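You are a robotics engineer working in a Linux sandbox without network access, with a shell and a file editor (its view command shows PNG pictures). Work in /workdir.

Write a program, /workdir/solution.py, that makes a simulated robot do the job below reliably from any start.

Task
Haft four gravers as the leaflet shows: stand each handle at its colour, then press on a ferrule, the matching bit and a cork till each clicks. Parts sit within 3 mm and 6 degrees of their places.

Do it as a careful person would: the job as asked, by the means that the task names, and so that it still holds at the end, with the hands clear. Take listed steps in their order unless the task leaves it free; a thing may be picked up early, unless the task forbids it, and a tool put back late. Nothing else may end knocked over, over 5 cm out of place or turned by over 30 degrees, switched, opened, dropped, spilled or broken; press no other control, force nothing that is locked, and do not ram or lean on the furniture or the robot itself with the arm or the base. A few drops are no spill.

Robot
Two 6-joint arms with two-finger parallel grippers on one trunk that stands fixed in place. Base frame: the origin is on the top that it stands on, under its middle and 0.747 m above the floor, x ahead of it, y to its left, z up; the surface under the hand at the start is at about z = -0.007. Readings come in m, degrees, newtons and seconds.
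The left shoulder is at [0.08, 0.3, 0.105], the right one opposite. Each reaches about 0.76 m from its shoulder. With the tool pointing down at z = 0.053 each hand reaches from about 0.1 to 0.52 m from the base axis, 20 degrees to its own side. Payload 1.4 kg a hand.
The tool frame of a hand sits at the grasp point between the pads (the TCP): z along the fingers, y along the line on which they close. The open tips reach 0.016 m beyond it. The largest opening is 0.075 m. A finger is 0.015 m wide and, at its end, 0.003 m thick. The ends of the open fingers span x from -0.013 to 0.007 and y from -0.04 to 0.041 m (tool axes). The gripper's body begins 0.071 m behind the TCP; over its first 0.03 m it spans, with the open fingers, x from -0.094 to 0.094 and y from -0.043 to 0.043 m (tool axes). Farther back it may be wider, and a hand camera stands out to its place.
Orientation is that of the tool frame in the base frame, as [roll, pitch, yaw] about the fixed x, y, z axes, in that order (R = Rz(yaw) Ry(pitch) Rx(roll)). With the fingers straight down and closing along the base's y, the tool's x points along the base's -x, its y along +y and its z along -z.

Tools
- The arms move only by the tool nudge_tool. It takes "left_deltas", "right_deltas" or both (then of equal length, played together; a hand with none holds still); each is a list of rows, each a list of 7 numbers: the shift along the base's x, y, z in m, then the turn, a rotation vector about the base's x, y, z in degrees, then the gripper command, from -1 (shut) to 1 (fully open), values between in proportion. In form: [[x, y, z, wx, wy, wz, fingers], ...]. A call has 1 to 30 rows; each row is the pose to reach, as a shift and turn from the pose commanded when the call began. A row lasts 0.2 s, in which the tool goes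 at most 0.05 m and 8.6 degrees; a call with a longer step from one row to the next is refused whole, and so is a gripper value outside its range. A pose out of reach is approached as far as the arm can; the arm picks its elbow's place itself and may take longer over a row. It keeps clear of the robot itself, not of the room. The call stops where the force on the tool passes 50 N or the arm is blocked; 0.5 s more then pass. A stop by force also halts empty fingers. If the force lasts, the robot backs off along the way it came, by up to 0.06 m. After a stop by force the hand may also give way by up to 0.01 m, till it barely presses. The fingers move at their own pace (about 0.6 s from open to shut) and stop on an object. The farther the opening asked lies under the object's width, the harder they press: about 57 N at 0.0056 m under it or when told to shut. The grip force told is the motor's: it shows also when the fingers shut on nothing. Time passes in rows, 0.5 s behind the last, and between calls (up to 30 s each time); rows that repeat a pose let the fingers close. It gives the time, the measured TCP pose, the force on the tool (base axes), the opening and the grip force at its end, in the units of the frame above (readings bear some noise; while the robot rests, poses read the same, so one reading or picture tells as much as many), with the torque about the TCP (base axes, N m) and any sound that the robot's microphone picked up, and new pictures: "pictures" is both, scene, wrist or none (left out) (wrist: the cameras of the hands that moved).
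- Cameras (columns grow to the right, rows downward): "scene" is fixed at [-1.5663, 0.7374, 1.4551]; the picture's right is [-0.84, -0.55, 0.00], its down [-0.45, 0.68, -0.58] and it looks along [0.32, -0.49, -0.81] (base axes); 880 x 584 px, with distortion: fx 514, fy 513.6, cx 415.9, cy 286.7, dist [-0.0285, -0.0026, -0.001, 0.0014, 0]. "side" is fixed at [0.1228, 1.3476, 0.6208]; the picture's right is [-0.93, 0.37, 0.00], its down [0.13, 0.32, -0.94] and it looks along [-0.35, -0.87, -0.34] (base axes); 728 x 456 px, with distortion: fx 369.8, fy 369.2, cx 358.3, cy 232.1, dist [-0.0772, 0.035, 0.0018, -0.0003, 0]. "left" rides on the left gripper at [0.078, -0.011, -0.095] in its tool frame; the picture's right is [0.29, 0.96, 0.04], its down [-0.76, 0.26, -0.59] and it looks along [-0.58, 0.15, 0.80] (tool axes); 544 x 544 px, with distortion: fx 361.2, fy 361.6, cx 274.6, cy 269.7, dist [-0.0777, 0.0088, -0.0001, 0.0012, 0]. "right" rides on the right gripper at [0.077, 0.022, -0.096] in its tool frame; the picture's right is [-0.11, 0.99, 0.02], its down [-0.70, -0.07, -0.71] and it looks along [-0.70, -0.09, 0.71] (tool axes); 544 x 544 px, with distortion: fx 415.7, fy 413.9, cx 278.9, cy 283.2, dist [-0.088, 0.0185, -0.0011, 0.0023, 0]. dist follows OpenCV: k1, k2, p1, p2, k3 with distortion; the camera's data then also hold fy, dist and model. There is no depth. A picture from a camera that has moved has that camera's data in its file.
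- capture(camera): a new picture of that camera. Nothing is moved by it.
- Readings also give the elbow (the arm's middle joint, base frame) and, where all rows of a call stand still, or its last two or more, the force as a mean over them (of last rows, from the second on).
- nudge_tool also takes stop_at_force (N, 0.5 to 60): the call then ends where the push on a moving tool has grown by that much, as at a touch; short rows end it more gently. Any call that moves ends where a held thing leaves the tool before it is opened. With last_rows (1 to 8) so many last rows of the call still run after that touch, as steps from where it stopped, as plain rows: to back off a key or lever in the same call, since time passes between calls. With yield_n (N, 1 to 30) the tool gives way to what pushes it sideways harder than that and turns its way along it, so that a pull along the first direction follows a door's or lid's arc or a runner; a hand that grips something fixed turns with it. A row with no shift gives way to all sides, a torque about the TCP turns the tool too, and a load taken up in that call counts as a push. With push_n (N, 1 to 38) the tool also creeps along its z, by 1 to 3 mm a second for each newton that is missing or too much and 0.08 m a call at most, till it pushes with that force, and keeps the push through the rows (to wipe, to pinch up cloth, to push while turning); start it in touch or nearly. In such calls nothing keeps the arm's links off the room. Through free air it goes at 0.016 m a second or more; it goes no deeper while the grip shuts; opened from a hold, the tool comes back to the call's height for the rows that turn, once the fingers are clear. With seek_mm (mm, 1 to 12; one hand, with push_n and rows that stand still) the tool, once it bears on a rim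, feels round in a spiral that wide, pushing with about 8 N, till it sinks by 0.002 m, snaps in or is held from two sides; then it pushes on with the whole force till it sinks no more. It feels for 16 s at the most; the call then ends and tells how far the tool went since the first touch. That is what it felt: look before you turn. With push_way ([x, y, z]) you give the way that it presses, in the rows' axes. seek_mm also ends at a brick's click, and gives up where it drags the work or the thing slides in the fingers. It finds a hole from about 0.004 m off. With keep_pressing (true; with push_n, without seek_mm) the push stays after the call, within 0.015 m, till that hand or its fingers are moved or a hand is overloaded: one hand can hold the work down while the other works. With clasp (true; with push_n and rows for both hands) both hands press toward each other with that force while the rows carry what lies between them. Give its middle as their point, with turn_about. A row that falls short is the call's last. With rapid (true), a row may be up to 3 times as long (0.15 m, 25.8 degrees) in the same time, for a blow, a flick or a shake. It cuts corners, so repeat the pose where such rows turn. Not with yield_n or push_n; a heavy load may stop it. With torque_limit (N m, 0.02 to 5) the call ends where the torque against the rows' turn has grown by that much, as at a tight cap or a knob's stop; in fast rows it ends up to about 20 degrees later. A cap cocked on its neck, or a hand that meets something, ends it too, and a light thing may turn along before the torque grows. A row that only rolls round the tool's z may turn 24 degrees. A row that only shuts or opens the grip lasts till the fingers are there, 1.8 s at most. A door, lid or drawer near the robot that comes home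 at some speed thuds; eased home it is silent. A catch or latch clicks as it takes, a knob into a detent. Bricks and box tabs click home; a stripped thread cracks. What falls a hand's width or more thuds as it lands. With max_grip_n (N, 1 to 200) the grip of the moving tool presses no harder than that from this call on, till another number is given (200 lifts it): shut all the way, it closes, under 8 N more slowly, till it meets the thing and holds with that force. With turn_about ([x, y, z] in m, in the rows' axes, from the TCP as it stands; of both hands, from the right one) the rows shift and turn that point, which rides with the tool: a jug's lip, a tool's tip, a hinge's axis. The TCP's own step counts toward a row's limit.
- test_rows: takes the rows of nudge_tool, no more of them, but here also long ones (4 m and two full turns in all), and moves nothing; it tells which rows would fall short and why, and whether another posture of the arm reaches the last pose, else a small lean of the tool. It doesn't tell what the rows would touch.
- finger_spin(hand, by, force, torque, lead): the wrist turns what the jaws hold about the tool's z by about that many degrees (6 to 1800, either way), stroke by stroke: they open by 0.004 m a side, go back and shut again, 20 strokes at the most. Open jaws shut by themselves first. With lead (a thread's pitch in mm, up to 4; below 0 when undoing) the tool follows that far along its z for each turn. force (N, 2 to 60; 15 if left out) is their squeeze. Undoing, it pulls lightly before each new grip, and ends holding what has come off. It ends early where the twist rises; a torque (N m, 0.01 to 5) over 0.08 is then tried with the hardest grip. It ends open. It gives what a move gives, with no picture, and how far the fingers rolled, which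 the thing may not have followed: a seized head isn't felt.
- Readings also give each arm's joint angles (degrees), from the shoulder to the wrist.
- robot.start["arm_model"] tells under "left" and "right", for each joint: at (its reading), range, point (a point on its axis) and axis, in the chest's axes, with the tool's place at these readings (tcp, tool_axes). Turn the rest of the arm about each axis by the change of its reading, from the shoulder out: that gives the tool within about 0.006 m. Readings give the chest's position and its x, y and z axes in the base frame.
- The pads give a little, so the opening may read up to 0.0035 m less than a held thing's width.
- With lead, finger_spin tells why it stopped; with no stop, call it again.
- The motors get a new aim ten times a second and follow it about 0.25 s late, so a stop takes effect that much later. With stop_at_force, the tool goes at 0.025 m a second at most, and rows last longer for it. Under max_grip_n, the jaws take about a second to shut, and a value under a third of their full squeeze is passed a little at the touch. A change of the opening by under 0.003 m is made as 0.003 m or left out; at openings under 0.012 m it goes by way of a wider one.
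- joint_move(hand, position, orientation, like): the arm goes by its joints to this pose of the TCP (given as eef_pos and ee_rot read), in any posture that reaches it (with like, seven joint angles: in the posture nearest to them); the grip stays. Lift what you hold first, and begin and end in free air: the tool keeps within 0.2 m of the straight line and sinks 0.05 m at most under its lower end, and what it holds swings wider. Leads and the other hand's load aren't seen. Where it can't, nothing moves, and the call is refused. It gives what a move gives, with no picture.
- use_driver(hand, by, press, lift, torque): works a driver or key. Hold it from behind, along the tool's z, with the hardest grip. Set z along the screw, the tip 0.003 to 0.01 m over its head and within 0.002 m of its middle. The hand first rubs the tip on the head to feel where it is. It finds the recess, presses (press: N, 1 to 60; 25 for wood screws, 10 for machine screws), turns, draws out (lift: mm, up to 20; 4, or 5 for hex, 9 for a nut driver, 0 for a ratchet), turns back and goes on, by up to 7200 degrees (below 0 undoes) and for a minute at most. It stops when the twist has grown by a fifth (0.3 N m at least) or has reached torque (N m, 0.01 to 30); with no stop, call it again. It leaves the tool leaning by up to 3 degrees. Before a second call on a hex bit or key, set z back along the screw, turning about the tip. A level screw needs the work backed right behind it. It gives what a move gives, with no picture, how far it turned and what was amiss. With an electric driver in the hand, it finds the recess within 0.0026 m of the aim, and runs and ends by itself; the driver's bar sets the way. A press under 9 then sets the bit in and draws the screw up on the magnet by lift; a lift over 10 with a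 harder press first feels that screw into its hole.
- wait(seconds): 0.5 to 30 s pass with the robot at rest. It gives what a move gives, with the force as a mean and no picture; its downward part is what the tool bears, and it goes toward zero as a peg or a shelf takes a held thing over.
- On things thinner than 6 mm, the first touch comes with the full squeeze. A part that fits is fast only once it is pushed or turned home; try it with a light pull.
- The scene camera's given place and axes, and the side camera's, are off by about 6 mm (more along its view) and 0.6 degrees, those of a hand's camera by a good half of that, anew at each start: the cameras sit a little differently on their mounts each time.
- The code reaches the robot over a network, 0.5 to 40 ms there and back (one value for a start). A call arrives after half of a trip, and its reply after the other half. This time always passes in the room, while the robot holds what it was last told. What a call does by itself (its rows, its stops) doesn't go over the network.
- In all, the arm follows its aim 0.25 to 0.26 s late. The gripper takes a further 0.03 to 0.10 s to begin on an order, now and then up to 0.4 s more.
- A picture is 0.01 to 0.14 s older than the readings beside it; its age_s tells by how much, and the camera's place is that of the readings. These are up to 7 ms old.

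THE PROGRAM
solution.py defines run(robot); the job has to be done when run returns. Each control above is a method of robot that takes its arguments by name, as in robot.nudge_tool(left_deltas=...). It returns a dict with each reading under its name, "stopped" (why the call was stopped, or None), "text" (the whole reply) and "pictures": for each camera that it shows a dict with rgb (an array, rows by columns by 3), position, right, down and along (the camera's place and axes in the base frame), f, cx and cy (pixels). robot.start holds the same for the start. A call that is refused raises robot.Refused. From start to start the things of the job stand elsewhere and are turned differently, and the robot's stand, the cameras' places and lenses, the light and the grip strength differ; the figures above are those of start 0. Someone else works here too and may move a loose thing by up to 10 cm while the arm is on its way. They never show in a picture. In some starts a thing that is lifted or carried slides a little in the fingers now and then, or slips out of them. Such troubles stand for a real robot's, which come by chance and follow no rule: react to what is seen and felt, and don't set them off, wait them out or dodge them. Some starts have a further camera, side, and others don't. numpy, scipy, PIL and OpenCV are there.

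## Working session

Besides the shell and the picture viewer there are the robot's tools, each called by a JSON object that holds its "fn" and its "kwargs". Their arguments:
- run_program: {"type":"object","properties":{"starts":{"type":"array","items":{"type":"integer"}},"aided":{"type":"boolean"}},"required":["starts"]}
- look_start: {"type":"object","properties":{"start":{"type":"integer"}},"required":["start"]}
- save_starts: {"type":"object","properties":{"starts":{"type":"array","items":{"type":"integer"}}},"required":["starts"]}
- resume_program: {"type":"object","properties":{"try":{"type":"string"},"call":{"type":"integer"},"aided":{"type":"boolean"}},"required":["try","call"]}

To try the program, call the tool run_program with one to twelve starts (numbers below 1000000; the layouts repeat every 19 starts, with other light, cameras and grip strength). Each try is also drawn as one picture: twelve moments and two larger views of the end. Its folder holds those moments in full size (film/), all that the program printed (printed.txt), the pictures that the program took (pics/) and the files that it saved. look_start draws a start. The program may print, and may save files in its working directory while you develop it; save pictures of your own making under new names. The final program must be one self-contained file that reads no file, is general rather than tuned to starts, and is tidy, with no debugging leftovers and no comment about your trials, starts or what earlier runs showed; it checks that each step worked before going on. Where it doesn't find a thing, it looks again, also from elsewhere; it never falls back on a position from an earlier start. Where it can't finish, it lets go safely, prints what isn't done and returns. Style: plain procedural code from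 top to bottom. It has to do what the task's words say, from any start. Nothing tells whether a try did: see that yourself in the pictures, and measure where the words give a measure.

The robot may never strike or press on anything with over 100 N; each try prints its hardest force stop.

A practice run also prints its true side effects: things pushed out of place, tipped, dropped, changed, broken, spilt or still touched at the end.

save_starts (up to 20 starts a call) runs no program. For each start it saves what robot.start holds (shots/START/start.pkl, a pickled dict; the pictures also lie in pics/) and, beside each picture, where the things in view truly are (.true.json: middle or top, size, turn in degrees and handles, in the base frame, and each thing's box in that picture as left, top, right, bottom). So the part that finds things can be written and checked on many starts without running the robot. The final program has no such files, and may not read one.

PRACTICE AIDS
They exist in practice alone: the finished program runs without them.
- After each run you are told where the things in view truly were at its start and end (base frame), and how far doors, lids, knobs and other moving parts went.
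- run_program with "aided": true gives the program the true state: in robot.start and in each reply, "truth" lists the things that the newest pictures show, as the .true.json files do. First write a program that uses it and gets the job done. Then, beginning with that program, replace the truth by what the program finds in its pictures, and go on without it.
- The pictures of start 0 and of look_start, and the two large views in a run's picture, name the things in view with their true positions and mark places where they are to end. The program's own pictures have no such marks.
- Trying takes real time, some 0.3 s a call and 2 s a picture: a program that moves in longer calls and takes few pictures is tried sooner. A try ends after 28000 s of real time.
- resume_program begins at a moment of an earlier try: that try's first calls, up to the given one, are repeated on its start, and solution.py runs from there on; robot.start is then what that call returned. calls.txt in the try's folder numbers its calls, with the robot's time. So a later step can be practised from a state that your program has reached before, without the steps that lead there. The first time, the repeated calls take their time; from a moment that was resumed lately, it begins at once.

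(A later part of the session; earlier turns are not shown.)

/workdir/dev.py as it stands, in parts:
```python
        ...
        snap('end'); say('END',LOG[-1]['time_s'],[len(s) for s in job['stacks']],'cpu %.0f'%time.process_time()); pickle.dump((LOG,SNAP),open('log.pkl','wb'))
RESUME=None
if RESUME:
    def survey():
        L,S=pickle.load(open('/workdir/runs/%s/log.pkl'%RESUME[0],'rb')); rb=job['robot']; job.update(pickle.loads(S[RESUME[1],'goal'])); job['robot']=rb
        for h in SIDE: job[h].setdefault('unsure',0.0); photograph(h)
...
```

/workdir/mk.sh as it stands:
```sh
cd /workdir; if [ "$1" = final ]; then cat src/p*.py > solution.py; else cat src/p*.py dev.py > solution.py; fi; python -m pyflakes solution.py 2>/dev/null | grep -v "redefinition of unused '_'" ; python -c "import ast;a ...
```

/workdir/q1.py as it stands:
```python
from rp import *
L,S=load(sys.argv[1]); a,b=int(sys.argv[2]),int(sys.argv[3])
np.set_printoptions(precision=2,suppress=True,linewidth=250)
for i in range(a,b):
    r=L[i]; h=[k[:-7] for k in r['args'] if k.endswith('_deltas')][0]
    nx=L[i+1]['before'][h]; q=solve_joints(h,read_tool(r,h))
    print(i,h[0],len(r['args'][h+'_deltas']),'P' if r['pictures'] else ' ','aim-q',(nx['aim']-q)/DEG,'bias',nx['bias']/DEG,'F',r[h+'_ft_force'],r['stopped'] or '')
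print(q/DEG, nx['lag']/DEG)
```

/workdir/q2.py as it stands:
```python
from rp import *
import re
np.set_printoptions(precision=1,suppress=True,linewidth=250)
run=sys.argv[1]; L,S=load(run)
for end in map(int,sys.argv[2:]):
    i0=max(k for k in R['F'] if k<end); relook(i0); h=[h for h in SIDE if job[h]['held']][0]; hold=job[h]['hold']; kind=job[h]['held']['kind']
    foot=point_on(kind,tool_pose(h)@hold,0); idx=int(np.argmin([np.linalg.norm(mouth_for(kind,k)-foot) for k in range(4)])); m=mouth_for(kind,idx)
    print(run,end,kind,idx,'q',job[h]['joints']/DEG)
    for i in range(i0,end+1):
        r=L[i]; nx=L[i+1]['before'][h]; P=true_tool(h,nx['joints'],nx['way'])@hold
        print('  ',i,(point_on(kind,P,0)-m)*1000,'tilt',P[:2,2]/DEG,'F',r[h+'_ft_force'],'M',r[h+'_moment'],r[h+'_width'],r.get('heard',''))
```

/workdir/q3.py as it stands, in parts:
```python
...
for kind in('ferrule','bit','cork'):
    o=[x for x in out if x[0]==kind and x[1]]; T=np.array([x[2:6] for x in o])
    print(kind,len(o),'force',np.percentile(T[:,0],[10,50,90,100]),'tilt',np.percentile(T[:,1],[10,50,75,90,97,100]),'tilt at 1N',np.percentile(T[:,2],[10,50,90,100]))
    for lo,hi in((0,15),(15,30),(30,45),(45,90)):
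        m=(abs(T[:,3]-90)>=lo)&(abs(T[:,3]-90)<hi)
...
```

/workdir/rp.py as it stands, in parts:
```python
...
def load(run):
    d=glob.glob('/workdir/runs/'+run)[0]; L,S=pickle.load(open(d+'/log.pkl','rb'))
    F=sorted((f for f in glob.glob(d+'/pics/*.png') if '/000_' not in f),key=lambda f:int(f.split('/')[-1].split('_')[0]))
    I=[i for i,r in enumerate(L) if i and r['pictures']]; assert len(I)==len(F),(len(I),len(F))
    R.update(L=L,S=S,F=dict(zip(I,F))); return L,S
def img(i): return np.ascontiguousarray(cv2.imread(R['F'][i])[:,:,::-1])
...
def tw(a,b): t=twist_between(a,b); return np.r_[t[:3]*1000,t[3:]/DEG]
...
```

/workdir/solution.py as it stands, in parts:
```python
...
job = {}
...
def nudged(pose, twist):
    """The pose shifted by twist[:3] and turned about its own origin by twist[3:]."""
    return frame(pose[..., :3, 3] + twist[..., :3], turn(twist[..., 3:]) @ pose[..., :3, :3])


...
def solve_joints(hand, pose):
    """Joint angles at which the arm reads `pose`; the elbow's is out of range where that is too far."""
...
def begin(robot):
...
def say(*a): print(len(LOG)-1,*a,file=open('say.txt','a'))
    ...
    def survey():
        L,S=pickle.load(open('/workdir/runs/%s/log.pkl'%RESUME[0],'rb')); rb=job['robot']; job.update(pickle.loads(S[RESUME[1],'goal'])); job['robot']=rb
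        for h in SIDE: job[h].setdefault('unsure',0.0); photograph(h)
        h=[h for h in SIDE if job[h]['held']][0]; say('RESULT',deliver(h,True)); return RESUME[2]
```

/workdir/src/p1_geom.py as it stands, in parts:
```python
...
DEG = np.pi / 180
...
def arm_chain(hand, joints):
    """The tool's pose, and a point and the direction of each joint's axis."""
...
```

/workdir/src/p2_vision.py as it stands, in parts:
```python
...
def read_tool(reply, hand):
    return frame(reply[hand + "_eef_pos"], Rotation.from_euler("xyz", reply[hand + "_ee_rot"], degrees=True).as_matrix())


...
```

{"fn": "resume_program", "kwargs": {"try": "022_start41", "call": 538}}

```text
start 41: the program crashed; ended at 894 s after 0 calls; force stops 0; side effects: hg cork3 is still touched; picture: runs/023_start41/film.png
truly, at the start (base frame, m): red banded handle middle [0.273, 0.117, 0.04], turned -87.0 degrees; blue banded handle middle [0.168, 0.111, 0.04], turned -87.0 degrees; green banded handle middle [0.355, 0.079, 0.04], turned 19.0 degrees; yellow banded handle middle [0.22, 0.114, 0.04], turned -87.0 degrees; red banded bit middle [0.242, -0.266, 0.055], turned -32.0 degrees; cork guard middle [0.334, 0.009, 0.018], turned -87.0 degrees; blue banded bit middle [0.347, -0.26, 0.055], turned -87.0 degrees; cork guard middle [0.272, 0.068, 0.015], turned 79.0 degrees; green banded bit middle [0.295, -0.263, 0.055], turned -35.0 degrees; yellow banded bit middle [0.167, -0.268, 0.053], turned 159.0 degrees; cork guard middle [0.364, -0.066, 0.015], turned -179.0 degrees; graver parts board middle [0.257, -0.074, 0.011], turned -87.0 degrees; iron hafting holder middle [0.257, -0.074, 0.019], turned -87.0 degrees; graver leaflet middle [0.532, -0.045, 0.128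], turned -90.0 degrees; red bell box middle [0.363, 0.353, -0.225], turned -87.0 degrees; purple incense box middle [0.451, 0.308, -0.245], turned -87.0 degrees
truly, at the end (base frame, m): red banded handle middle [0.258, 0.004, 0.048], turned -101.0 degrees; blue banded handle middle [0.262, -0.047, 0.048], turned -73.0 degrees; green banded handle middle [0.265, -0.1, 0.048], turned 3.0 degrees; yellow banded handle middle [0.267, -0.152, 0.048], turned -99.0 degrees; red banded bit middle [0.258, 0.004, 0.11], turned 43.0 degrees; cork guard middle [0.268, -0.152, 0.15], turned -117.0 degrees; brass ferrule middle [0.267, -0.152, 0.075], turned -41.0 degrees; blue banded bit middle [0.262, -0.047, 0.11], turned -42.0 degrees; cork guard middle [0.272, 0.068, 0.015], turned 79.0 degrees; green banded bit middle [0.265, -0.1, 0.11], turned 9.0 degrees; cork guard middle [0.392, -0.126, 0.004], turned -3.0 degrees; brass ferrule middle [0.265, -0.1, 0.075], turned -43.0 degrees; yellow banded bit middle [0.268, -0.152, 0.11], turned -138.0 degrees; cork guard middle [0.366, -0.067, 0.053], turned 179.0 degrees; iron hafting holder middle [0.258, -0.074, 0.019], turned -87.0 degrees; graver parts board middle [0.258, -0.074, 0.011], turned -87.0 degrees
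", line 986, in begin
    tool, picture = read_tool(robot.start, hand), robot.start["pictures"][hand]
                                                  ~~~~~~~~~~~~~~~~~~~~~~~^^^^^^
KeyError: 'right'

Traceback (most recent call last):
  File "solution.py", line 1953, in <lambda>
    old=globals()[name]; globals()[name]=lambda *a,**k: f(old,*a,**k)
                                                        ~^^^^^^^^^^^^
  File "solution.py", line 2043, in _
    snap('end'); say('END',LOG[-1]['time_s'],[len(s) for s in job['stacks']],'cpu %.0f'%time.process_time()); pickle.dump((LOG,SNAP),open('log.pkl','wb'))
    ~~~~^^^^^^^
  File "solution.py", line 1949, in snap
    for h in SIDE: J[h]={k:v for k,v in job[h].items() if k!='view'}
                                        ~~~^^^
KeyError: 'right'
```

```bash
cd /workdir && python - <<'E'
s=open('dev.py').read()
s=s.replace("if RESUME:\n","if RESUME:\n    def begin(robot): job['robot']=robot\n")
open('dev.py','w').write(s)
E
sh mk.sh && sed -i "s/^RESUME=None/RESUME=('022_start41',538,True)/" solution.py
```

```text
2050 solution.py
```

{"fn": "resume_program", "kwargs": {"try": "022_start41", "call": 538}}

```text
start 41: the program ran to its end; ended at 1173 s after 123 calls; force stops 0; side effects: none; picture: runs/024_start41/film.png
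truly, at the start (base frame, m): red banded handle middle [0.273, 0.117, 0.04], turned -87.0 degrees; blue banded handle middle [0.168, 0.111, 0.04], turned -87.0 degrees; green banded handle middle [0.355, 0.079, 0.04], turned 19.0 degrees; yellow banded handle middle [0.22, 0.114, 0.04], turned -87.0 degrees; red banded bit middle [0.242, -0.266, 0.055], turned -32.0 degrees; cork guard middle [0.334, 0.009, 0.018], turned -87.0 degrees; blue banded bit middle [0.347, -0.26, 0.055], turned -87.0 degrees; cork guard middle [0.272, 0.068, 0.015], turned 79.0 degrees; green banded bit middle [0.295, -0.263, 0.055], turned -35.0 degrees; yellow banded bit middle [0.167, -0.268, 0.053], turned 159.0 degrees; cork guard middle [0.364, -0.066, 0.015], turned -179.0 degrees; graver parts board middle [0.257, -0.074, 0.011], turned -87.0 degrees; iron hafting holder middle [0.257, -0.074, 0.019], turned -87.0 degrees; graver leaflet middle [0.532, -0.045, 0.128], turned -90.0 degrees; red bell box middle [0.363, 0.353, -0.225], turned -87.0 degrees; purple incense box middle [0.451, 0.308, -0.245], turned -87.0 degrees
truly, at the end (base frame, m): red banded handle middle [0.258, 0.004, 0.048], turned -101.0 degrees; blue banded handle middle [0.262, -0.047, 0.048], turned -73.0 degrees; green banded handle middle [0.264, -0.1, 0.048], turned 2.0 degrees; red banded bit middle [0.258, 0.004, 0.11], turned 43.0 degrees; blue banded bit middle [0.262, -0.047, 0.11], turned -42.0 degrees; cork guard middle [0.258, 0.004, 0.15], turned 78.0 degrees; brass ferrule middle [0.258, 0.004, 0.075], turned -71.0 degrees; green banded bit middle [0.264, -0.1, 0.11], turned 9.0 degrees; cork guard middle [0.265, -0.1, 0.15], turned -124.0 degrees; cork guard middle [0.262, -0.047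, 0.15], turned 168.0 degrees; graver parts board middle [0.258, -0.074, 0.011], turned -87.0 degrees; iron hafting holder middle [0.258, -0.074, 0.019], turned -87.0 degrees; label feeder middle [0.252, 0.296, -0.225], turned -87.0 degrees; red bell box middle [0.363, 0.353, -0.225], turned -87.0 degrees; graver leaflet middle [0.532, -0.045, 0.128], turned -90.0 degrees; order board middle [0.321, 0.3, -0.269], turned -87.0 degrees
All four gravers are hafted.
```

```bash
cd /workdir && grep -E "PICK|JAM|HOME|LOSE|goal|stopped|END" runs/024_start41/say.txt | cut -c1-330; python q3.py 024 2>&1 | tail -5; python - <<'E'
s=open('/workdir/q3.py').read().replace("T=np.array([x[2:6] for x in o])\n","T=np.array([x[2:6] for x in o])\n    if not o: continue\n"); open('/workdir/q3.py','w').write(s)
E
python q3.py 024
```

```text
2  goal 1 cost 5.6 phi -63 z(0,63) y0.0
19  HOME tilt [ 0.  -0.4] trim:(-0.1 0.9 4.7|-0) low:(0.3 -0.4 -3.6|-0) 1:(0.1 -0.5 -11.0|2) 1:(0.1 -0.7 -15.7|2) 2:(0.5 -0.5 -16.4|3) 3:(0.7 -0.2 -16.5|4) 6:(1.2 1.1 -18.0|7) 10*:(0.9 1.6 -18.9|10) 4:(1.0 0.9 -18.3|5) 1:(1.1 -0.0 -17.5|2) 0:(0.2 -1.4 -16.9|-0)
22 PICK cork [ 23 141   8] left cost 6.6 phi -60 z(-15,34) y-0.0 [16.  13.8] t 930.0 plan 1s
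33  goal 0 cost 5.1 phi -57 z(-121,57) y-0.0
54  HOME tilt [ 0.3 -0.1] trim:(0.1 0.0 2.5|1) low:(2.0 -0.9 -1.6|0) 1:(1.8 0.3 -8.7|0) 1:(2.3 0.6 -14.7|3) 2:(1.9 -0.4 -15.5|4) 3:(2.6 -1.1 -16.1|5) 6*:(2.7 -1.4 -17.9|7) 2:(1.5 -1.5 -17.0|2) 1:(0.9 -1.5 -16.7|2) 0:(-0.2 -0.9 -16.5|-1)
57 PICK cork [130 -59  -3] right cost 13.9 phi -128 z(-90,15) y-1.0 [22.8  8. ] t 992.3 plan 7s
60 LOSE cork [130 -59  -3]
60  PICK FAILED 0.028 
68 PICK cork [ 133 -118   -4] right cost 11.2 phi 108 z(-49,19) y0.0 [16.  11.8] t 1036.7 plan 9s
77  goal None cost 9.8 phi 107 z(42,17) y-0.0
83 LOSE cork [-23 171   8]
92 PICK cork [-24 172   8] right cost 10.5 phi 84 z(155,16) y-0.0 [16.   8.4] t 1110.0 plan 11s
100  goal 2 cost 5.6 phi 82 z(0,82) y0.0
119  HOME tilt [-0.   0.3] trim:(-0.3 -0.7 2.9|-1) low:(0.2 1.4 -3.4|0) 1:(-0.4 -0.0 -11.4|0) 1:(-0.1 0.5 -16.0|1) 2:(0.1 -0.7 -16.9|2) 3:(0.1 0.3 -17.6|4) 6:(0.1 1.4 -18.2|7) 10*:(0.0 3.6 -20.0|9) 4:(-0.2 1.4 -18.6|4) 1:(0.2 0.7 -18.2|2) 0:(0.4 0.4 -17.8|1)
123 END 1173.3 [4, 4, 4, 4] cpu 48
Traceback (most recent call last):
  File "/workdir/q3.py", line 21, in <module>
    print(kind,len(o),'force',np.percentile(T[:,0],[10,50,90,100]),'tilt',np.percentile(T[:,1],[10,50,75,90,97,100]),'tilt at 1N',np.percentile(T[:,2],[10,50,90,100]))
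                                            ~^^^^^
IndexError: too many indices for array: array is 1-dimensional, but 2 were indexed
cork 3 force [ 6.8 10.  10.  10. ] tilt [1.4 1.6 2.4 2.9 3.1 3.2] tilt at 1N [1.8 2.5 3.6 3.9]
   yaw 45 90 3 tilt 2.0 max 3.2 force 8.7
```

```bash
cd /workdir && sh mk.sh && sed -i "s/^RESUME=None/RESUME=('022_start41',581,False)/; s/setdefault('unsure',0.0)/setdefault('unsure',1.0*(h=='left'))/" solution.py
```

```text
2050 solution.py
```

{"fn": "resume_program", "kwargs": {"try": "022_start41", "call": 581}}

```text
start 41: the program ran to its end; ended at 1020 s after 28 calls; force stops 0; side effects: none; picture: runs/025_start41/film.png
truly, at the start (base frame, m): red banded handle middle [0.273, 0.117, 0.04], turned -87.0 degrees; blue banded handle middle [0.168, 0.111, 0.04], turned -87.0 degrees; green banded handle middle [0.355, 0.079, 0.04], turned 19.0 degrees; yellow banded handle middle [0.22, 0.114, 0.04], turned -87.0 degrees; red banded bit middle [0.242, -0.266, 0.055], turned -32.0 degrees; cork guard middle [0.334, 0.009, 0.018], turned -87.0 degrees; blue banded bit middle [0.347, -0.26, 0.055], turned -87.0 degrees; cork guard middle [0.272, 0.068, 0.015], turned 79.0 degrees; green banded bit middle [0.295, -0.263, 0.055], turned -35.0 degrees; yellow banded bit middle [0.167, -0.268, 0.053], turned 159.0 degrees; cork guard middle [0.364, -0.066, 0.015], turned -179.0 degrees; graver parts board middle [0.257, -0.074, 0.011], turned -87.0 degrees; iron hafting holder middle [0.257, -0.074, 0.019], turned -87.0 degrees; graver leaflet middle [0.532, -0.045, 0.128], turned -90.0 degrees; red bell box middle [0.363, 0.353, -0.225], turned -87.0 degrees; purple incense box middle [0.451, 0.308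, -0.245], turned -87.0 degrees
truly, at the end (base frame, m): red banded handle middle [0.257, 0.005, 0.048], turned -103.0 degrees; blue banded handle middle [0.125, 0.006, 0.016], turned -41.0 degrees; green banded handle middle [0.264, -0.1, 0.048], turned 3.0 degrees; yellow banded handle middle [0.266, -0.153, 0.048], turned -98.0 degrees; brass ferrule middle [0.143, 0.027, 0.016], turned -42.0 degrees; red banded bit middle [0.257, 0.005, 0.11], turned 41.0 degrees; cork guard middle [0.266, -0.153, 0.15], turned -116.0 degrees; brass ferrule middle [0.266, -0.153, 0.075], turned -41.0 degrees; blue banded bit middle [0.166, 0.054, 0.015], turned -42.0 degrees; cork guard middle [0.272, 0.068, 0.015], turned 79.0 degrees; green banded bit middle [0.264, -0.1, 0.11], turned 10.0 degrees; cork guard middle [0.392, -0.126, 0.004], turned -3.0 degrees; brass ferrule middle [0.264, -0.1, 0.075], turned -42.0 degrees; yellow banded bit middle [0.266, -0.153, 0.11], turned -138.0 degrees; cork guard middle [0.192, 0.084, 0.015], turned 136.0 degrees; iron hafting holder middle [0.257, -0.074, 0.019], turned -86.0 degrees
The parts board and the holder were not found.
Not home: ferrule, blue bit, cork, cork, cork
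```

```bash
cd /workdir && grep -E "PICK|JAM|HOME|LOSE|goal|stopped|END|RESULT" runs/025_start41/say.txt | cut -c1-330; python q1.py 025_start41 2 24
```

```text
2  goal 0 cost 5.9 phi -63 z(-120,63) y-0.0
5 LOSE blue bit [  5  26 102]
9 LOSE ferrule [ 4 26 69]
10  goal None cost 9.8 phi -73 z(-136,17) y0.0
27 LOSE cork [-57 161  11]
28 RESULT False
28 END 1020.1 [3, 1, 3, 4] cpu 8
2 r 1 P aim-q [-0.64  0.17  0.72  0.58  0.32  0.34] bias [ 0.01 -0.09  0.06 -0.11  0.06  0.  ] F [0.0, 0.5, 1.0] 
3 l 30   aim-q [-0.15  2.88 -4.5   5.59 -1.45 -0.83] bias [ 0.02 -0.17  0.06 -0.18  0.24  0.22] F [-0.5, -0.3, 1.5] 
4 l 22   aim-q [-0.14  0.74  0.49  0.11 -0.43  0.83] bias [ 0.02 -0.17  0.06 -0.13  0.24  0.22] F [1.1, 1.0, 0.4] 
5 l 1 P aim-q [-0.14  0.74  0.49  0.11 -0.43  0.83] bias [ 0.02 -0.17  0.06 -0.13  0.24  0.22] F [1.4, 0.9, -0.2] 
6 l 7   aim-q [-0.03 -0.98  0.43 -0.06 -0.88  0.02] bias [ 0.03 -0.16  0.05 -0.11  0.2   0.24] F [3.9, 1.6, 0.0] 
7 l 5   aim-q [ 0.24  0.53 -0.43  0.18 -0.58  0.48] bias [ 0.04 -0.18  0.05 -0.1   0.2   0.22] F [2.2, 3.0, 0.8] 
8 l 3   aim-q [ 0.17 -0.94  0.1  -0.   -0.67 -0.22] bias [ 0.04 -0.17  0.03 -0.11  0.2   0.23] F [2.5, 1.6, -1.2] 
9 l 1 P aim-q [ 0.15 -0.94  0.1   0.03 -0.67 -0.25] bias [ 0.04 -0.17  0.03 -0.11  0.2   0.23] F [1.6, 1.2, -2.0] 
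10 l 5   aim-q [-0.48 -0.96 -0.76 -0.87  0.85 -0.15] bias [ 0.02 -0.17 -0.   -0.16  0.23  0.21] F [-0.3, 0.5, -0.4] 
11 l 30   aim-q [-2.97  0.11  2.47 -2.24 -2.62 -4.81] bias [ 0.02 -0.17 -0.   -0.16  0.23  0.21] F [1.2, -0.1, -1.0] 
12 l 5   aim-q [-2.38  0.74  1.57 -1.38 -1.85 -4.32] bias [ 0.01 -0.16  0.03 -0.2   0.2   0.19] F [0.7, -0.1, 0.7] 
13 l 7   aim-q [-2.79  1.02  1.28 -1.41 -2.88 -3.66] bias [ 0.01 -0.14  0.07 -0.24  0.16  0.17] F [-0.6, 0.4, -0.3] 
14 l 5   aim-q [-2.87  1.    1.29 -1.28 -2.73 -3.52] bias [ 0.01 -0.14  0.07 -0.29  0.13  0.15] F [1.5, 0.3, 0.2] 
15 l 5   aim-q [-2.43  0.97  0.87 -0.86 -2.28 -3.32] bias [ 0.   -0.14  0.09 -0.3   0.1   0.12] F [0.5, 0.0, -0.7] 
16 l 2   aim-q [-1.79  0.18 -0.08 -1.03 -0.26 -1.98] bias [-0.01 -0.09  0.09 -0.32  0.06  0.1 ] F [-0.1, 0.0, 0.3] 
17 l 2   aim-q [-1.67  0.43  0.   -1.45  0.33 -1.81] bias [-0.02 -0.04  0.09 -0.36  0.03  0.08] F [-0.6, 0.8, 0.8] 
18 l 2   aim-q [-1.47  0.25  0.23 -1.57  0.81 -1.36] bias [-0.04  0.01  0.09 -0.36  0.04  0.06] F [-1.2, -0.4, -0.1] 
19 l 2   aim-q [-1.65  0.16  0.29 -1.44  0.98 -1.5 ] bias [-0.05  0.05  0.09 -0.36  0.06  0.04] F [-0.9, 1.2, 1.0] 
20 l 2   aim-q [-1.63  0.23  0.51 -1.31  1.31 -1.34] bias [-0.06  0.05  0.13 -0.36  0.09  0.02] F [-1.1, 0.8, 1.3] 
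21 l 2   aim-q [-1.59  0.27  0.34 -0.43  1.46 -1.14] bias [-0.07  0.1   0.17 -0.36  0.12 -0.  ] F [-1.0, 1.7, 1.2] 
22 l 2   aim-q [-1.65  0.23  0.47 -0.52  1.4  -1.14] bias [-0.08  0.1   0.21 -0.36  0.16 -0.02] F [-1.0, 0.2, 1.9] 
23 l 2   aim-q [-1.76  0.31  0.47  0.13  1.14 -1.49] bias [-0.1   0.15  0.24 -0.37  0.16 -0.04] F [-1.9, 0.7, 1.0] 
[ 64.06  -1.23 122.28  58.36  95.2  -68.07] [0.05 0.41 0.33 0.54 0.9  0.34]
```

```bash
cd /workdir && ls runs/025_start41/pics runs/025_start41/film; python - <<'E'
from rp import *
load('022_start41'); a=[img(i) for i in (560,564,580)]
F=sorted(glob.glob('runs/025_start41/pics/*left.png')); print(F)
b=[cv2.imread(f)[:,:,::-1] for f in F[:3]]
cv2.imwrite('v/m.png',np.vstack([np.hstack(a),np.hstack(b)])[:,:,::-1])
E
```

```text
runs/025_start41/film:
00_893s.png
01_893s.png
02_940s.png
03_940s.png
04_940s.png
05_940s.png
06_997s.png
07_997s.png
08_997s.png
09_997s.png
10_1020s.png
11_1020s.png

runs/025_start41/pics:
634_left.json
634_left.png
635_right.json
635_right.png
638_left.json
638_left.png
642_left.json
642_left.png
['runs/025_start41/pics/634_left.png', 'runs/025_start41/pics/638_left.png', 'runs/025_start41/pics/642_left.png']
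```

View /workdir/v/m.png

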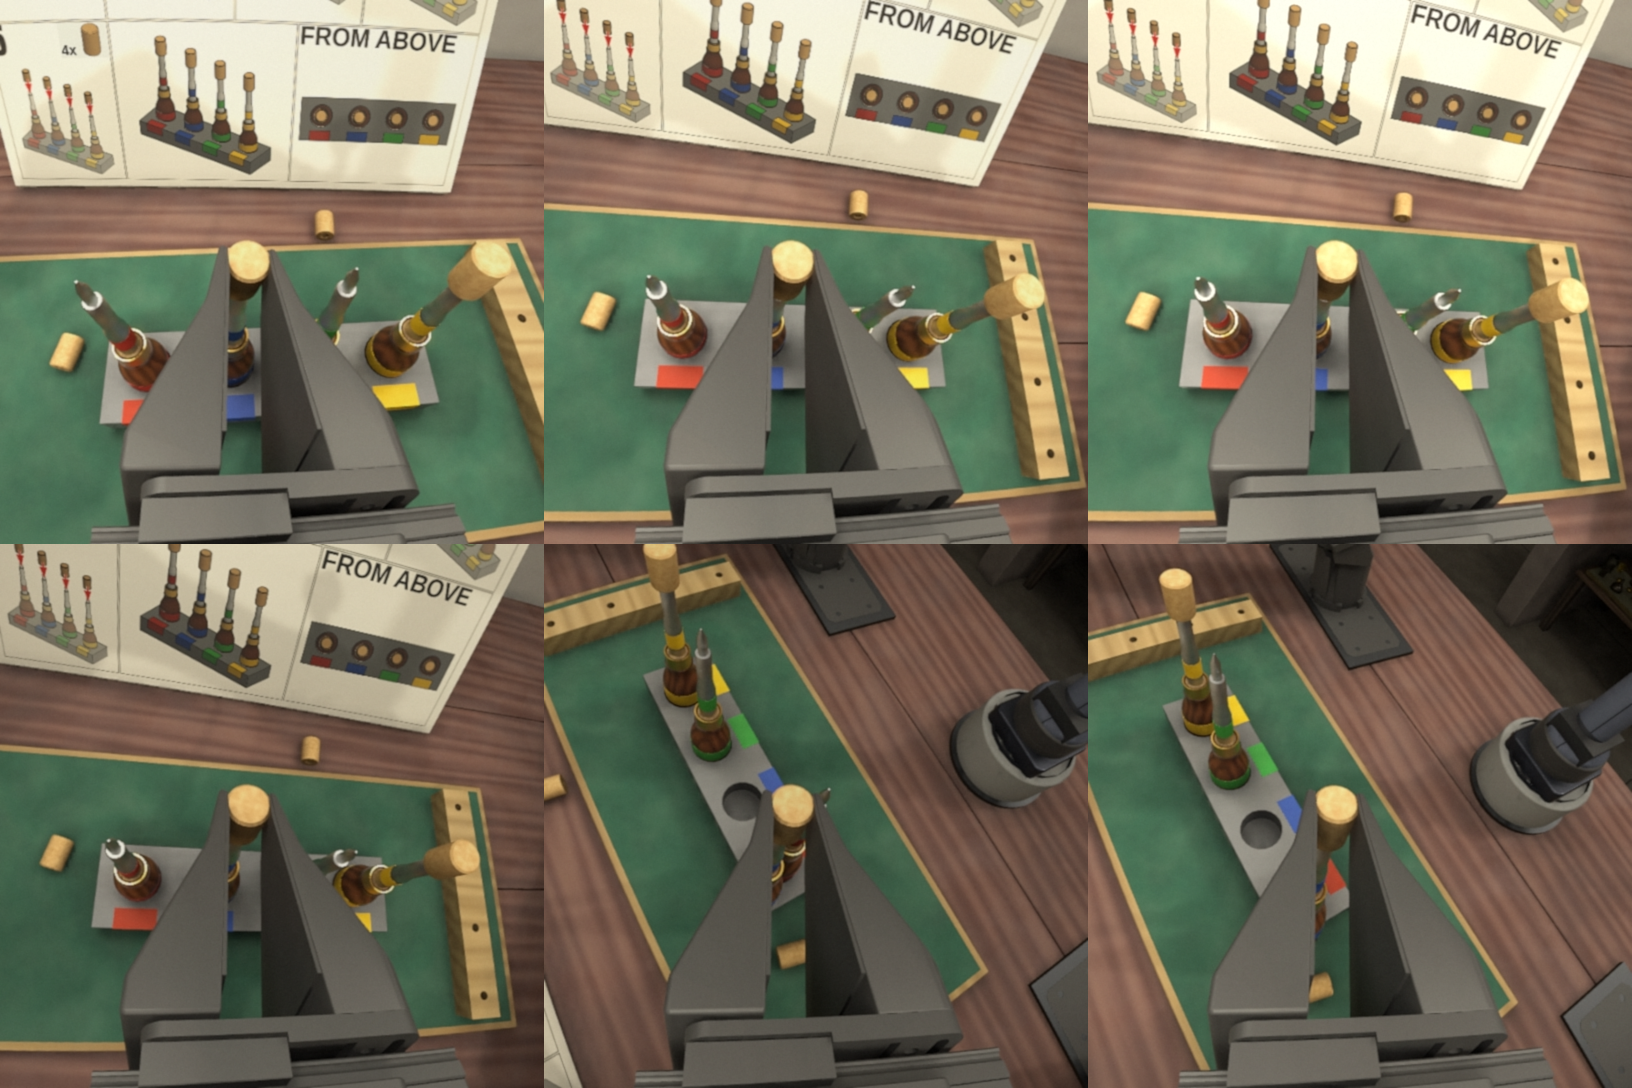

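```bash
cd /workdir && python - <<'E'
from rp import *
L,S=load('025_start41'); h='left'
np.set_printoptions(precision=1,suppress=True,linewidth=250)
for i in range(1,28):
    r=L[i]
    if h+'_deltas' not in r['args']: continue
    nx=L[i+1]['before'][h]; A=arm_chain(h,nx['aim'])[0]; T=read_tool(r,h)
    x=[l for l in r['text'].split('\n') if not l.startswith(('left_','right_','chest','time_s','stops'))]
    print(i,tw(T,A),T[:3,3]*1000,nx['joints']/DEG,r[h+'_ft_force'],r[h+'_moment'],x)
E
```

```text
1 [-3.7  1.7 20.9 -1.  -3.5 -0.4] [281.5 -35.9 189.2] [  80.5   17.8   95.1   62.7  147.1 -100.9] [1.2, -0.6, -1.4] [0.0, -0.02, -0.02] ["left joints allow a turn about the tool's z of: [10.0, -230.0]"]
3 [-4.1  0.1  8.8  1.4  3.7 -0.7] [229.3  79.9 135. ] [42.   5.3 97.9 71.8 72.7  0.8] [-0.5, -0.3, 1.5] [0.04, 0.03, 0.0] ["left joints allow a turn about the tool's z of: [120.0, -120.0]"]
4 [ 0.4  0.2 -4.6  0.5  2.   0.7] [283.1  16.5 177.2] [25.1 17.2 98.1 73.3 34.2 85.5] [1.1, 1.0, 0.4] [0.15, -0.19, -0.02] ["left joints allow a turn about the tool's z of: [210.0, -30.0]"]
5 [ 0.4  0.2 -4.6  0.5  2.   0.7] [283.1  16.5 177.2] [25.1 17.2 98.1 73.3 34.2 85.5] [1.4, 0.9, -0.2] [0.14, -0.22, -0.01] ["left joints allow a turn about the tool's z of: [210.0, -30.0]"]
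6 [-2.   0.4  5.8 -1.  -0.2  0.2] [273.6  20.3 175.9] [ 24.5  16.2 102.8  71.2  29.8  82.5] [3.9, 1.6, 0.0] [0.28, -0.27, -0.01] ["left joints allow a turn about the tool's z of: [210.0, -30.0]"]
7 [ 0.8 -2.3  0.6 -0.2  0.9  0.1] [272.2  16.5 176.3] [ 25.   17.1 102.7  72.2  28.4  84.6] [2.2, 3.0, 0.8] [0.28, -0.31, -0.01] ["left joints allow a turn about the tool's z of: [210.0, -30.0]"]
8 [-2.2 -0.5  6.3 -1.1 -0.6 -0.1] [268.6  17.1 179.1] [ 25.2  16.5 102.9  72.6  28.4  83.8] [2.5, 1.6, -1.2] [0.3, -0.3, 0.0] ["left joints allow a turn about the tool's z of: [210.0, -30.0]"]
9 [-2.2 -0.4  6.3 -1.1 -0.6 -0.1] [268.6  17.  179.1] [ 25.2  16.5 102.9  72.6  28.4  83.8] [1.6, 1.2, -2.0] [0.28, -0.26, -0.05] ["left joints allow a turn about the tool's z of: [210.0, -30.0]"]
10 [ 3.8  1.7  4.9 -0.4 -2.8  0.2] [264.1  15.9 206.3] [25.6 15.3 99.1 79.5 27.2 84.5] [-0.3, 0.5, -0.4] [0.05, -0.02, -0.04] ["left joints allow a turn about the tool's z of: [210.0, -30.0]"]
11 [  4.7   3.2 -10.9  -2.8   1.4  -1.4] [198.7 117.9  78.6] [ 49.5  -0.7 115.4  68.8  72.7 -61.3] [1.2, -0.1, -1.0] [0.04, 0.02, 0.06] ["left joints allow a turn about the tool's z of: [50.0, -190.0]"]
12 [ 3.8  2.9 -9.9 -1.4  1.6 -1.7] [212.1 117.9  70.5] [ 51.6  -1.  117.1  67.7  77.4 -79. ] [0.7, -0.1, 0.7] [0.07, -0.02, -0.02] ["left joints allow a turn about the tool's z of: [30.0, -210.0]"]
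13 [ 2.4  2.1 -9.5 -2.1  2.4 -0.5] [210.4 118.4  36.5] [ 51.4   1.  123.1  60.   76.8 -80. ] [-0.6, 0.4, -0.3] [0.07, -0.05, 0.0] ["left joints allow a turn about the tool's z of: [30.0, -210.0]"]
14 [ 2.6  3.1 -9.3 -1.9  2.4 -0.3] [209.9 117.5  35.1] [ 51.4   1.2 123.3  59.7  76.5 -80.3] [1.5, 0.3, 0.2] [0.08, -0.07, 0.02] ["left joints allow a turn about the tool's z of: [30.0, -210.0]"]
15 [ 2.6  2.4 -7.4 -1.6  2.  -0.6] [210.3 117.5  33. ] [ 50.8   1.2 123.8  59.1  75.8 -80.7] [0.5, 0.0, -0.7] [0.07, -0.08, 0.0] ["left joints allow a turn about the tool's z of: [30.0, -210.0]"]
16 [ 9.1 -0.2 -0.9 -1.2 -0.5 -0.1] [211.6 117.8  34.2] [ 52.7   0.8 123.9  58.5  78.9 -78.5] [-0.1, 0.0, 0.3] [-0.03, 0.04, 0.0] ["left joints allow a turn about the tool's z of: [30.0, -210.0]"]
17 [10.5 -0.3 -2.1 -0.9 -1.  -0.1] [210.6 116.1  36.6] [ 54.5   0.2 124.   58.1  80.8 -76.5] [-0.6, 0.8, 0.8] [-0.06, 0.1, -0.09] ["left joints allow a turn about the tool's z of: [40.0, -210.0]"]
18 [10.4  0.6 -2.  -0.6 -1.4  0.1] [211.1 114.7  39.2] [ 55.9  -0.2 123.9  57.9  82.8 -74.9] [-1.2, -0.4, -0.1] [-0.09, 0.12, -0.1] ["left joints allow a turn about the tool's z of: [40.0, -210.0]"]
19 [11.   1.8 -1.6 -0.4 -1.4  0.2] [211.3 112.9  41.7] [ 57.6  -0.4 123.7  57.7  85.  -73.3] [-0.9, 1.2, 1.0] [-0.24, 0.2, -0.05] ["left joints allow a turn about the tool's z of: [40.0, -200.0]"]
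20 [10.7  3.8 -2.4  0.2 -1.4  0.3] [212.6 110.1  45.4] [ 59.2  -0.6 123.2  57.6  87.3 -71.9] [-1.1, 0.8, 1.3] [-0.22, 0.24, -0.1] ["left joints allow a turn about the tool's z of: [40.0, -200.0]"]
21 [ 9.4  6.3 -1.4  0.9 -1.2  0.5] [213.7 108.9  49.1] [ 60.8  -0.8 122.9  57.7  89.7 -70.7] [-1.0, 1.7, 1.2] [-0.25, 0.26, -0.09] ["left joints allow a turn about the tool's z of: [40.0, -200.0]"]
22 [ 9.3  6.5 -1.6  0.9 -1.1  0.5] [214.9 107.5  53. ] [ 62.4  -1.  122.6  57.9  92.3 -69.6] [-1.0, 0.2, 1.9] [-0.28, 0.32, -0.09] ["left joints allow a turn about the tool's z of: [40.0, -200.0]"]
23 [ 8.   8.6 -1.8  1.5 -0.5  0.3] [215.6 107.5  57.9] [ 64.1  -1.2 122.3  58.4  95.2 -68.1] [-1.9, 0.7, 1.0] [-0.26, 0.21, -0.09] ["left joints allow a turn about the tool's z of: [50.0, -200.0]"]
24 [ 1.6  8.  -9.5  1.3  1.7 -0.5] [211.1 107.5  36.8] [ 65.5   5.6 121.2  58.7  96.1 -65.9] [0.1, -0.2, 4.0] [-0.24, 0.21, 0.04] ["left joints allow a turn about the tool's z of: [50.0, -200.0]"]
25 [ 1.3  4.1 -8.9  0.6  1.4 -0.2] [209.4 106.3  36.3] [ 66.6   6.8 120.4  59.3  97.2 -64.4] [-0.1, 0.7, 3.3] [-0.27, 0.23, 0.0] ["left joints allow a turn about the tool's z of: [50.0, -190.0]"]
26 [ 1.9  2.7 -4.8 -0.5  1.  -0.2] [208.8 107.7  32.2] [ 66.6   8.  120.4  59.4  97.2 -64.5] [0.3, 0.3, 0.3] [-0.05, 0.01, -0.01] ["left joints allow a turn about the tool's z of: [50.0, -190.0]"]
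27 [ 3.4  0.9  3.4 -1.5  0.5  0.1] [207.8 108.2  66.3] [ 67.4   6.3 114.6  68.1  98.3 -63.1] [0.6, -0.1, -1.3] [-0.03, 0.01, -0.02] ["left joints allow a turn about the tool's z of: [50.0, -190.0]"]
```

```bash
cd /workdir && sh mk.sh && python - <<'E'
s=open('solution.py').read()
s=s.replace("RESUME=None","RESUME=('022_start41',538,False)").replace("[0]; say('RESULT'","[0]; job[h].update(unsure=1.0,aim=solve_joints(h,nudged(arm_chain(h,job[h]['aim'])[0],np.r_[-.004,.002,.016,-1*DEG,-3*DEG,0]))); say('RESULT'")
open('solution.py','w').write(s)
E
```

```text
2050 solution.py
```

{"fn": "resume_program", "kwargs": {"try": "022_start41", "call": 538}}

```text
start 41: the program ran to its end; ended at 950 s after 39 calls; force stops 0; side effects: none; picture: runs/026_start41/film.png
truly, at the start (base frame, m): red banded handle middle [0.273, 0.117, 0.04], turned -87.0 degrees; blue banded handle middle [0.168, 0.111, 0.04], turned -87.0 degrees; green banded handle middle [0.355, 0.079, 0.04], turned 19.0 degrees; yellow banded handle middle [0.22, 0.114, 0.04], turned -87.0 degrees; red banded bit middle [0.242, -0.266, 0.055], turned -32.0 degrees; cork guard middle [0.334, 0.009, 0.018], turned -87.0 degrees; blue banded bit middle [0.347, -0.26, 0.055], turned -87.0 degrees; cork guard middle [0.272, 0.068, 0.015], turned 79.0 degrees; green banded bit middle [0.295, -0.263, 0.055], turned -35.0 degrees; yellow banded bit middle [0.167, -0.268, 0.053], turned 159.0 degrees; cork guard middle [0.364, -0.066, 0.015], turned -179.0 degrees; graver parts board middle [0.257, -0.074, 0.011], turned -87.0 degrees; iron hafting holder middle [0.257, -0.074, 0.019], turned -87.0 degrees; graver leaflet middle [0.532, -0.045, 0.128], turned -90.0 degrees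; red bell box middle [0.363, 0.353, -0.225], turned -87.0 degrees; purple incense box middle [0.451, 0.308, -0.245], turned -87.0 degrees
truly, at the end (base frame, m): red banded handle middle [0.258, 0.004, 0.048], turned -101.0 degrees; blue banded handle middle [0.262, -0.047, 0.048], turned -73.0 degrees; green banded handle middle [0.265, -0.1, 0.048], turned 3.0 degrees; yellow banded handle middle [0.267, -0.153, 0.048], turned -99.0 degrees; brass ferrule middle [0.262, -0.047, 0.075], turned -172.0 degrees; red banded bit middle [0.258, 0.004, 0.11], turned 42.0 degrees; cork guard middle [0.267, -0.152, 0.15], turned -117.0 degrees; brass ferrule middle [0.267, -0.153, 0.075], turned -41.0 degrees; blue banded bit middle [0.262, -0.048, 0.11], turned -42.0 degrees; cork guard middle [0.272, 0.068, 0.015], turned 79.0 degrees; brass ferrule middle [0.258, 0.004, 0.075], turned -71.0 degrees; green banded bit middle [0.265, -0.1, 0.11], turned 9.0 degrees; cork guard middle [0.392, -0.126, 0.004], turned -3.0 degrees; brass ferrule middle [0.265, -0.1, 0.075], turned -43.0 degrees; yellow banded bit middle [0.267, -0.152, 0.11], turned -138.0 degrees; cork guard middle [0.261, -0.049, 0.15], turned 167.0 degrees
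The parts board and the holder were not found.
Not home: cork, cork
```

```bash
cd /workdir && grep -E "PICK|JAM|HOME|LOSE|goal|stopped|END|RESULT" runs/026_start41/say.txt | cut -c1-330; python q1.py 026_start41 2 12
```

```text
2  goal 1 cost 5.6 phi -63 z(0,63) y0.0
19  JAM tilt [0.2 0.4] trim:(-2.7 5.1 30.6|1) low:(-1.8 -2.3 1.7|1) 1:(-1.6 -3.7 1.8|2) 0:(-1.4 -5.1 1.9|0)
36  HOME tilt [-0.4 -0.6] trim:(-0.1 0.4 5.2|-0) low:(0.2 -1.6 -2.8|0) 1:(0.3 -2.2 -9.3|0) 1:(0.2 -2.4 -15.3|1) 2:(0.4 -3.2 -15.9|2) 3:(0.7 -2.3 -16.4|4) 6:(0.8 -1.8 -17.7|8) 10*:(0.6 -0.8 -19.1|9) 4:(0.7 -2.0 -17.9|4) 1:(1.0 -3.0 -17.2|2) 0:(0.9 -3.1 -17.1|-1)
39 RESULT True
39 END 950.0 [3, 4, 3, 4] cpu 2Traceback (most recent call last):
  File "/workdir/q1.py", line 2, in <module>
    L,S=load(sys.argv[1]); a,b=int(sys.argv[2]),int(sys.argv[3])
        ~~~~^^^^^^^^^^^^^
  File "/workdir/rp.py", line 7, in load
    I=[i for i,r in enumerate(L) if i and r['pictures']]; assert len(I)==len(F),(len(I),len(F))
                                                                 ^^^^^^^^^^^^^^
AssertionError: (6, 7)
```

```bash
cd /workdir && sed -i 's/; assert len(I)==len(F),(len(I),len(F))/; F=F[len(F)-len(I):]/' rp.py && python q1.py 026_start41 2 24; python q2.py 026_start41 19
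```

```text
2 r 1 P aim-q [-0.6   0.12  0.7   0.54  0.2   0.18] bias [ 0.01 -0.09  0.06 -0.11  0.06  0.  ] F [-0.1, 0.6, 1.2] 
3 l 30   aim-q [ 0.47 -3.59  2.51 -1.69 -0.68 -4.37] bias [-0.04 -0.12  0.2  -0.29 -0.   -0.14] F [0.7, 1.3, -0.7] 
4 l 8   aim-q [0.17 0.74 0.77 0.11 0.36 0.23] bias [-0.04 -0.12  0.2  -0.29 -0.   -0.14] F [0.4, 0.6, -0.8] 
5 l 1 P aim-q [0.17 0.74 0.77 0.11 0.36 0.23] bias [-0.04 -0.12  0.2  -0.29 -0.   -0.14] F [1.1, 1.3, -0.7] 
6 l 5   aim-q [ 0.18 -1.03  0.86 -0.73 -0.52 -0.54] bias [-0.04 -0.13  0.2  -0.29 -0.02 -0.15] F [-0.4, -1.5, 0.4] 
7 l 2   aim-q [ 0.01 -0.76  0.57 -0.46 -0.25 -0.19] bias [-0.03 -0.11  0.19 -0.27 -0.   -0.12] F [0.0, -2.4, 0.1] 
8 l 1 P aim-q [ 0.01 -0.76  0.57 -0.46 -0.25 -0.19] bias [-0.03 -0.11  0.19 -0.27 -0.   -0.12] F [-0.5, -1.1, 0.2] 
9 l 2   aim-q [-0.09 -0.07  0.16 -0.31  0.52 -0.19] bias [-0.04 -0.11  0.19 -0.3   0.01 -0.15] F [0.4, 0.6, -0.2] 
10 l 2   aim-q [-0.23 -0.17  0.29 -0.67  0.49 -0.27] bias [-0.04 -0.11  0.19 -0.31  0.02 -0.15] F [0.4, 1.8, -0.4] 
11 l 2   aim-q [-0.14 -0.13  0.15  0.48  0.58 -0.05] bias [-0.04 -0.06  0.15 -0.31  0.03 -0.15] F [0.1, 0.1, 0.1] 
12 l 2   aim-q [-0.09 -0.11  0.25  0.14  0.86 -0.14] bias [-0.04 -0.06  0.15 -0.3   0.06 -0.15] F [1.0, 0.8, -0.6] 
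13 l 2   aim-q [-0.24  0.12 -0.01  0.46  0.47 -0.13] bias [-0.04 -0.06  0.11 -0.27  0.05 -0.15] F [0.9, 0.2, -0.3] 
14 l 2   aim-q [-0.23 -0.19  0.26  0.21  0.54 -0.35] bias [-0.04 -0.06  0.15 -0.26  0.06 -0.17] F [0.8, 0.5, 0.3] 
15 l 2   aim-q [-0.22  0.14 -0.03  0.53  0.58  0.  ] bias [-0.05 -0.06  0.11 -0.23  0.06 -0.15] F [-0.3, 0.3, 0.0] 
16 l 2   aim-q [-0.28  0.02  0.12  0.74  0.71  0.09] bias [-0.07 -0.06  0.11 -0.23  0.07 -0.12] F [-0.3, 0.4, 0.8] 
17 l 7   aim-q [-0.17  0.89  0.47 -0.31 -0.74 -0.03] bias [-0.07 -0.06  0.11 -0.23  0.07 -0.12] F [-0.8, 0.4, 1.1] 
18 l 4   aim-q [-0.21  0.82  1.57 -1.33 -0.98 -0.48] bias [-0.07 -0.06  0.11 -0.23  0.07 -0.12] F [-1.1, 0.0, 1.8] 
19 l 6   aim-q [-0.31 -1.13  0.63  0.12 -0.18  0.31] bias [-0.07 -0.06  0.11 -0.23  0.07 -0.12] F [-0.3, -1.9, 0.4] 
20 l 9   aim-q [-0.11 -1.06 -0.02  0.44 -0.71  0.82] bias [-0.06 -0.08  0.12 -0.22  0.05 -0.1 ] F [0.1, 0.5, -0.3] 
21 l 1 P aim-q [-0.11 -1.06 -0.02  0.44 -0.71  0.82] bias [-0.06 -0.08  0.12 -0.22  0.05 -0.1 ] F [0.0, -1.2, -0.5] 
22 l 2   aim-q [-0.11 -0.17  0.27 -0.18 -0.61 -0.25] bias [-0.06 -0.08  0.12 -0.25  0.04 -0.1 ] F [-0.1, 0.7, -0.5] 
23 l 2   aim-q [-0.09  0.02  0.13 -0.57  0.13 -0.09] bias [-0.06 -0.08  0.12 -0.24  0.04 -0.1 ] F [0.1, 1.2, 0.2] 
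[  82.7    18.34   98.98   59.01  152.93 -100.49] [0.12 0.79 0.27 0.41 0.55 0.23]
026_start41 19 cork 1 q [ 82.9  17.6  99.8  57.9 153.  -99.7]
   8 [-2.   1.3  5.7] tilt [0.2 0.4] F [-0.5, -1.1, 0.2] M [0.04, -0.03, 0.01] 0.0148 
   9 [-1.4  2.6  7.5] tilt [-0.3  0.2] F [0.4, 0.6, -0.2] M [0.01, 0.0, -0.03] 0.0148 
   10 [-2.1  0.9  9. ] tilt [-0.8  0.7] F [0.4, 1.8, -0.4] M [0.0, 0.04, 0.04] 0.0148 
   11 [-1.8  1.8 12.7] tilt [-1.9  0.6] F [0.1, 0.1, 0.1] M [0.01, 0.03, -0.01] 0.0148 
   12 [-1.7  2.6 14.2] tilt [-2.3  0.2] F [1.0, 0.8, -0.6] M [-0.03, 0.03, 0.0] 0.0148 
   13 [-2.1  3.  17.3] tilt [-3.3  0.2] F [0.9, 0.2, -0.3] M [-0.01, 0.02, 0.01] 0.0148 
   14 [-2.4  3.5 20.6] tilt [-4.4 -0.2] F [0.8, 0.5, 0.3] M [-0.05, 0.01, 0.04] 0.0148 
   15 [-2.8  5.1 24.9] tilt [-5.7 -0.8] F [-0.3, 0.3, 0.0] M [-0.06, 0.03, 0.01] 0.0148 
   16 [-3.4  5.3 30.2] tilt [-7.3 -1.2] F [-0.3, 0.4, 0.8] M [-0.01, 0.0, -0.02] 0.0148 
   17 [-2.4 -2.1  1.4] tilt [-7.7 -6.3] F [-0.8, 0.4, 1.1] M [0.02, 0.01, -0.02] 0.0148 
   18 [-2.3 -3.5  1.4] tilt [-7.9 -5.9] F [-1.1, 0.0, 1.8] M [0.02, 0.01, -0.01] 0.0148 
   19 [-2.  -5.   1.5] tilt [-8.2 -5.8] F [-0.3, -1.9, 0.4] M [-0.01, 0.02, 0.02] 0.0148 
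```

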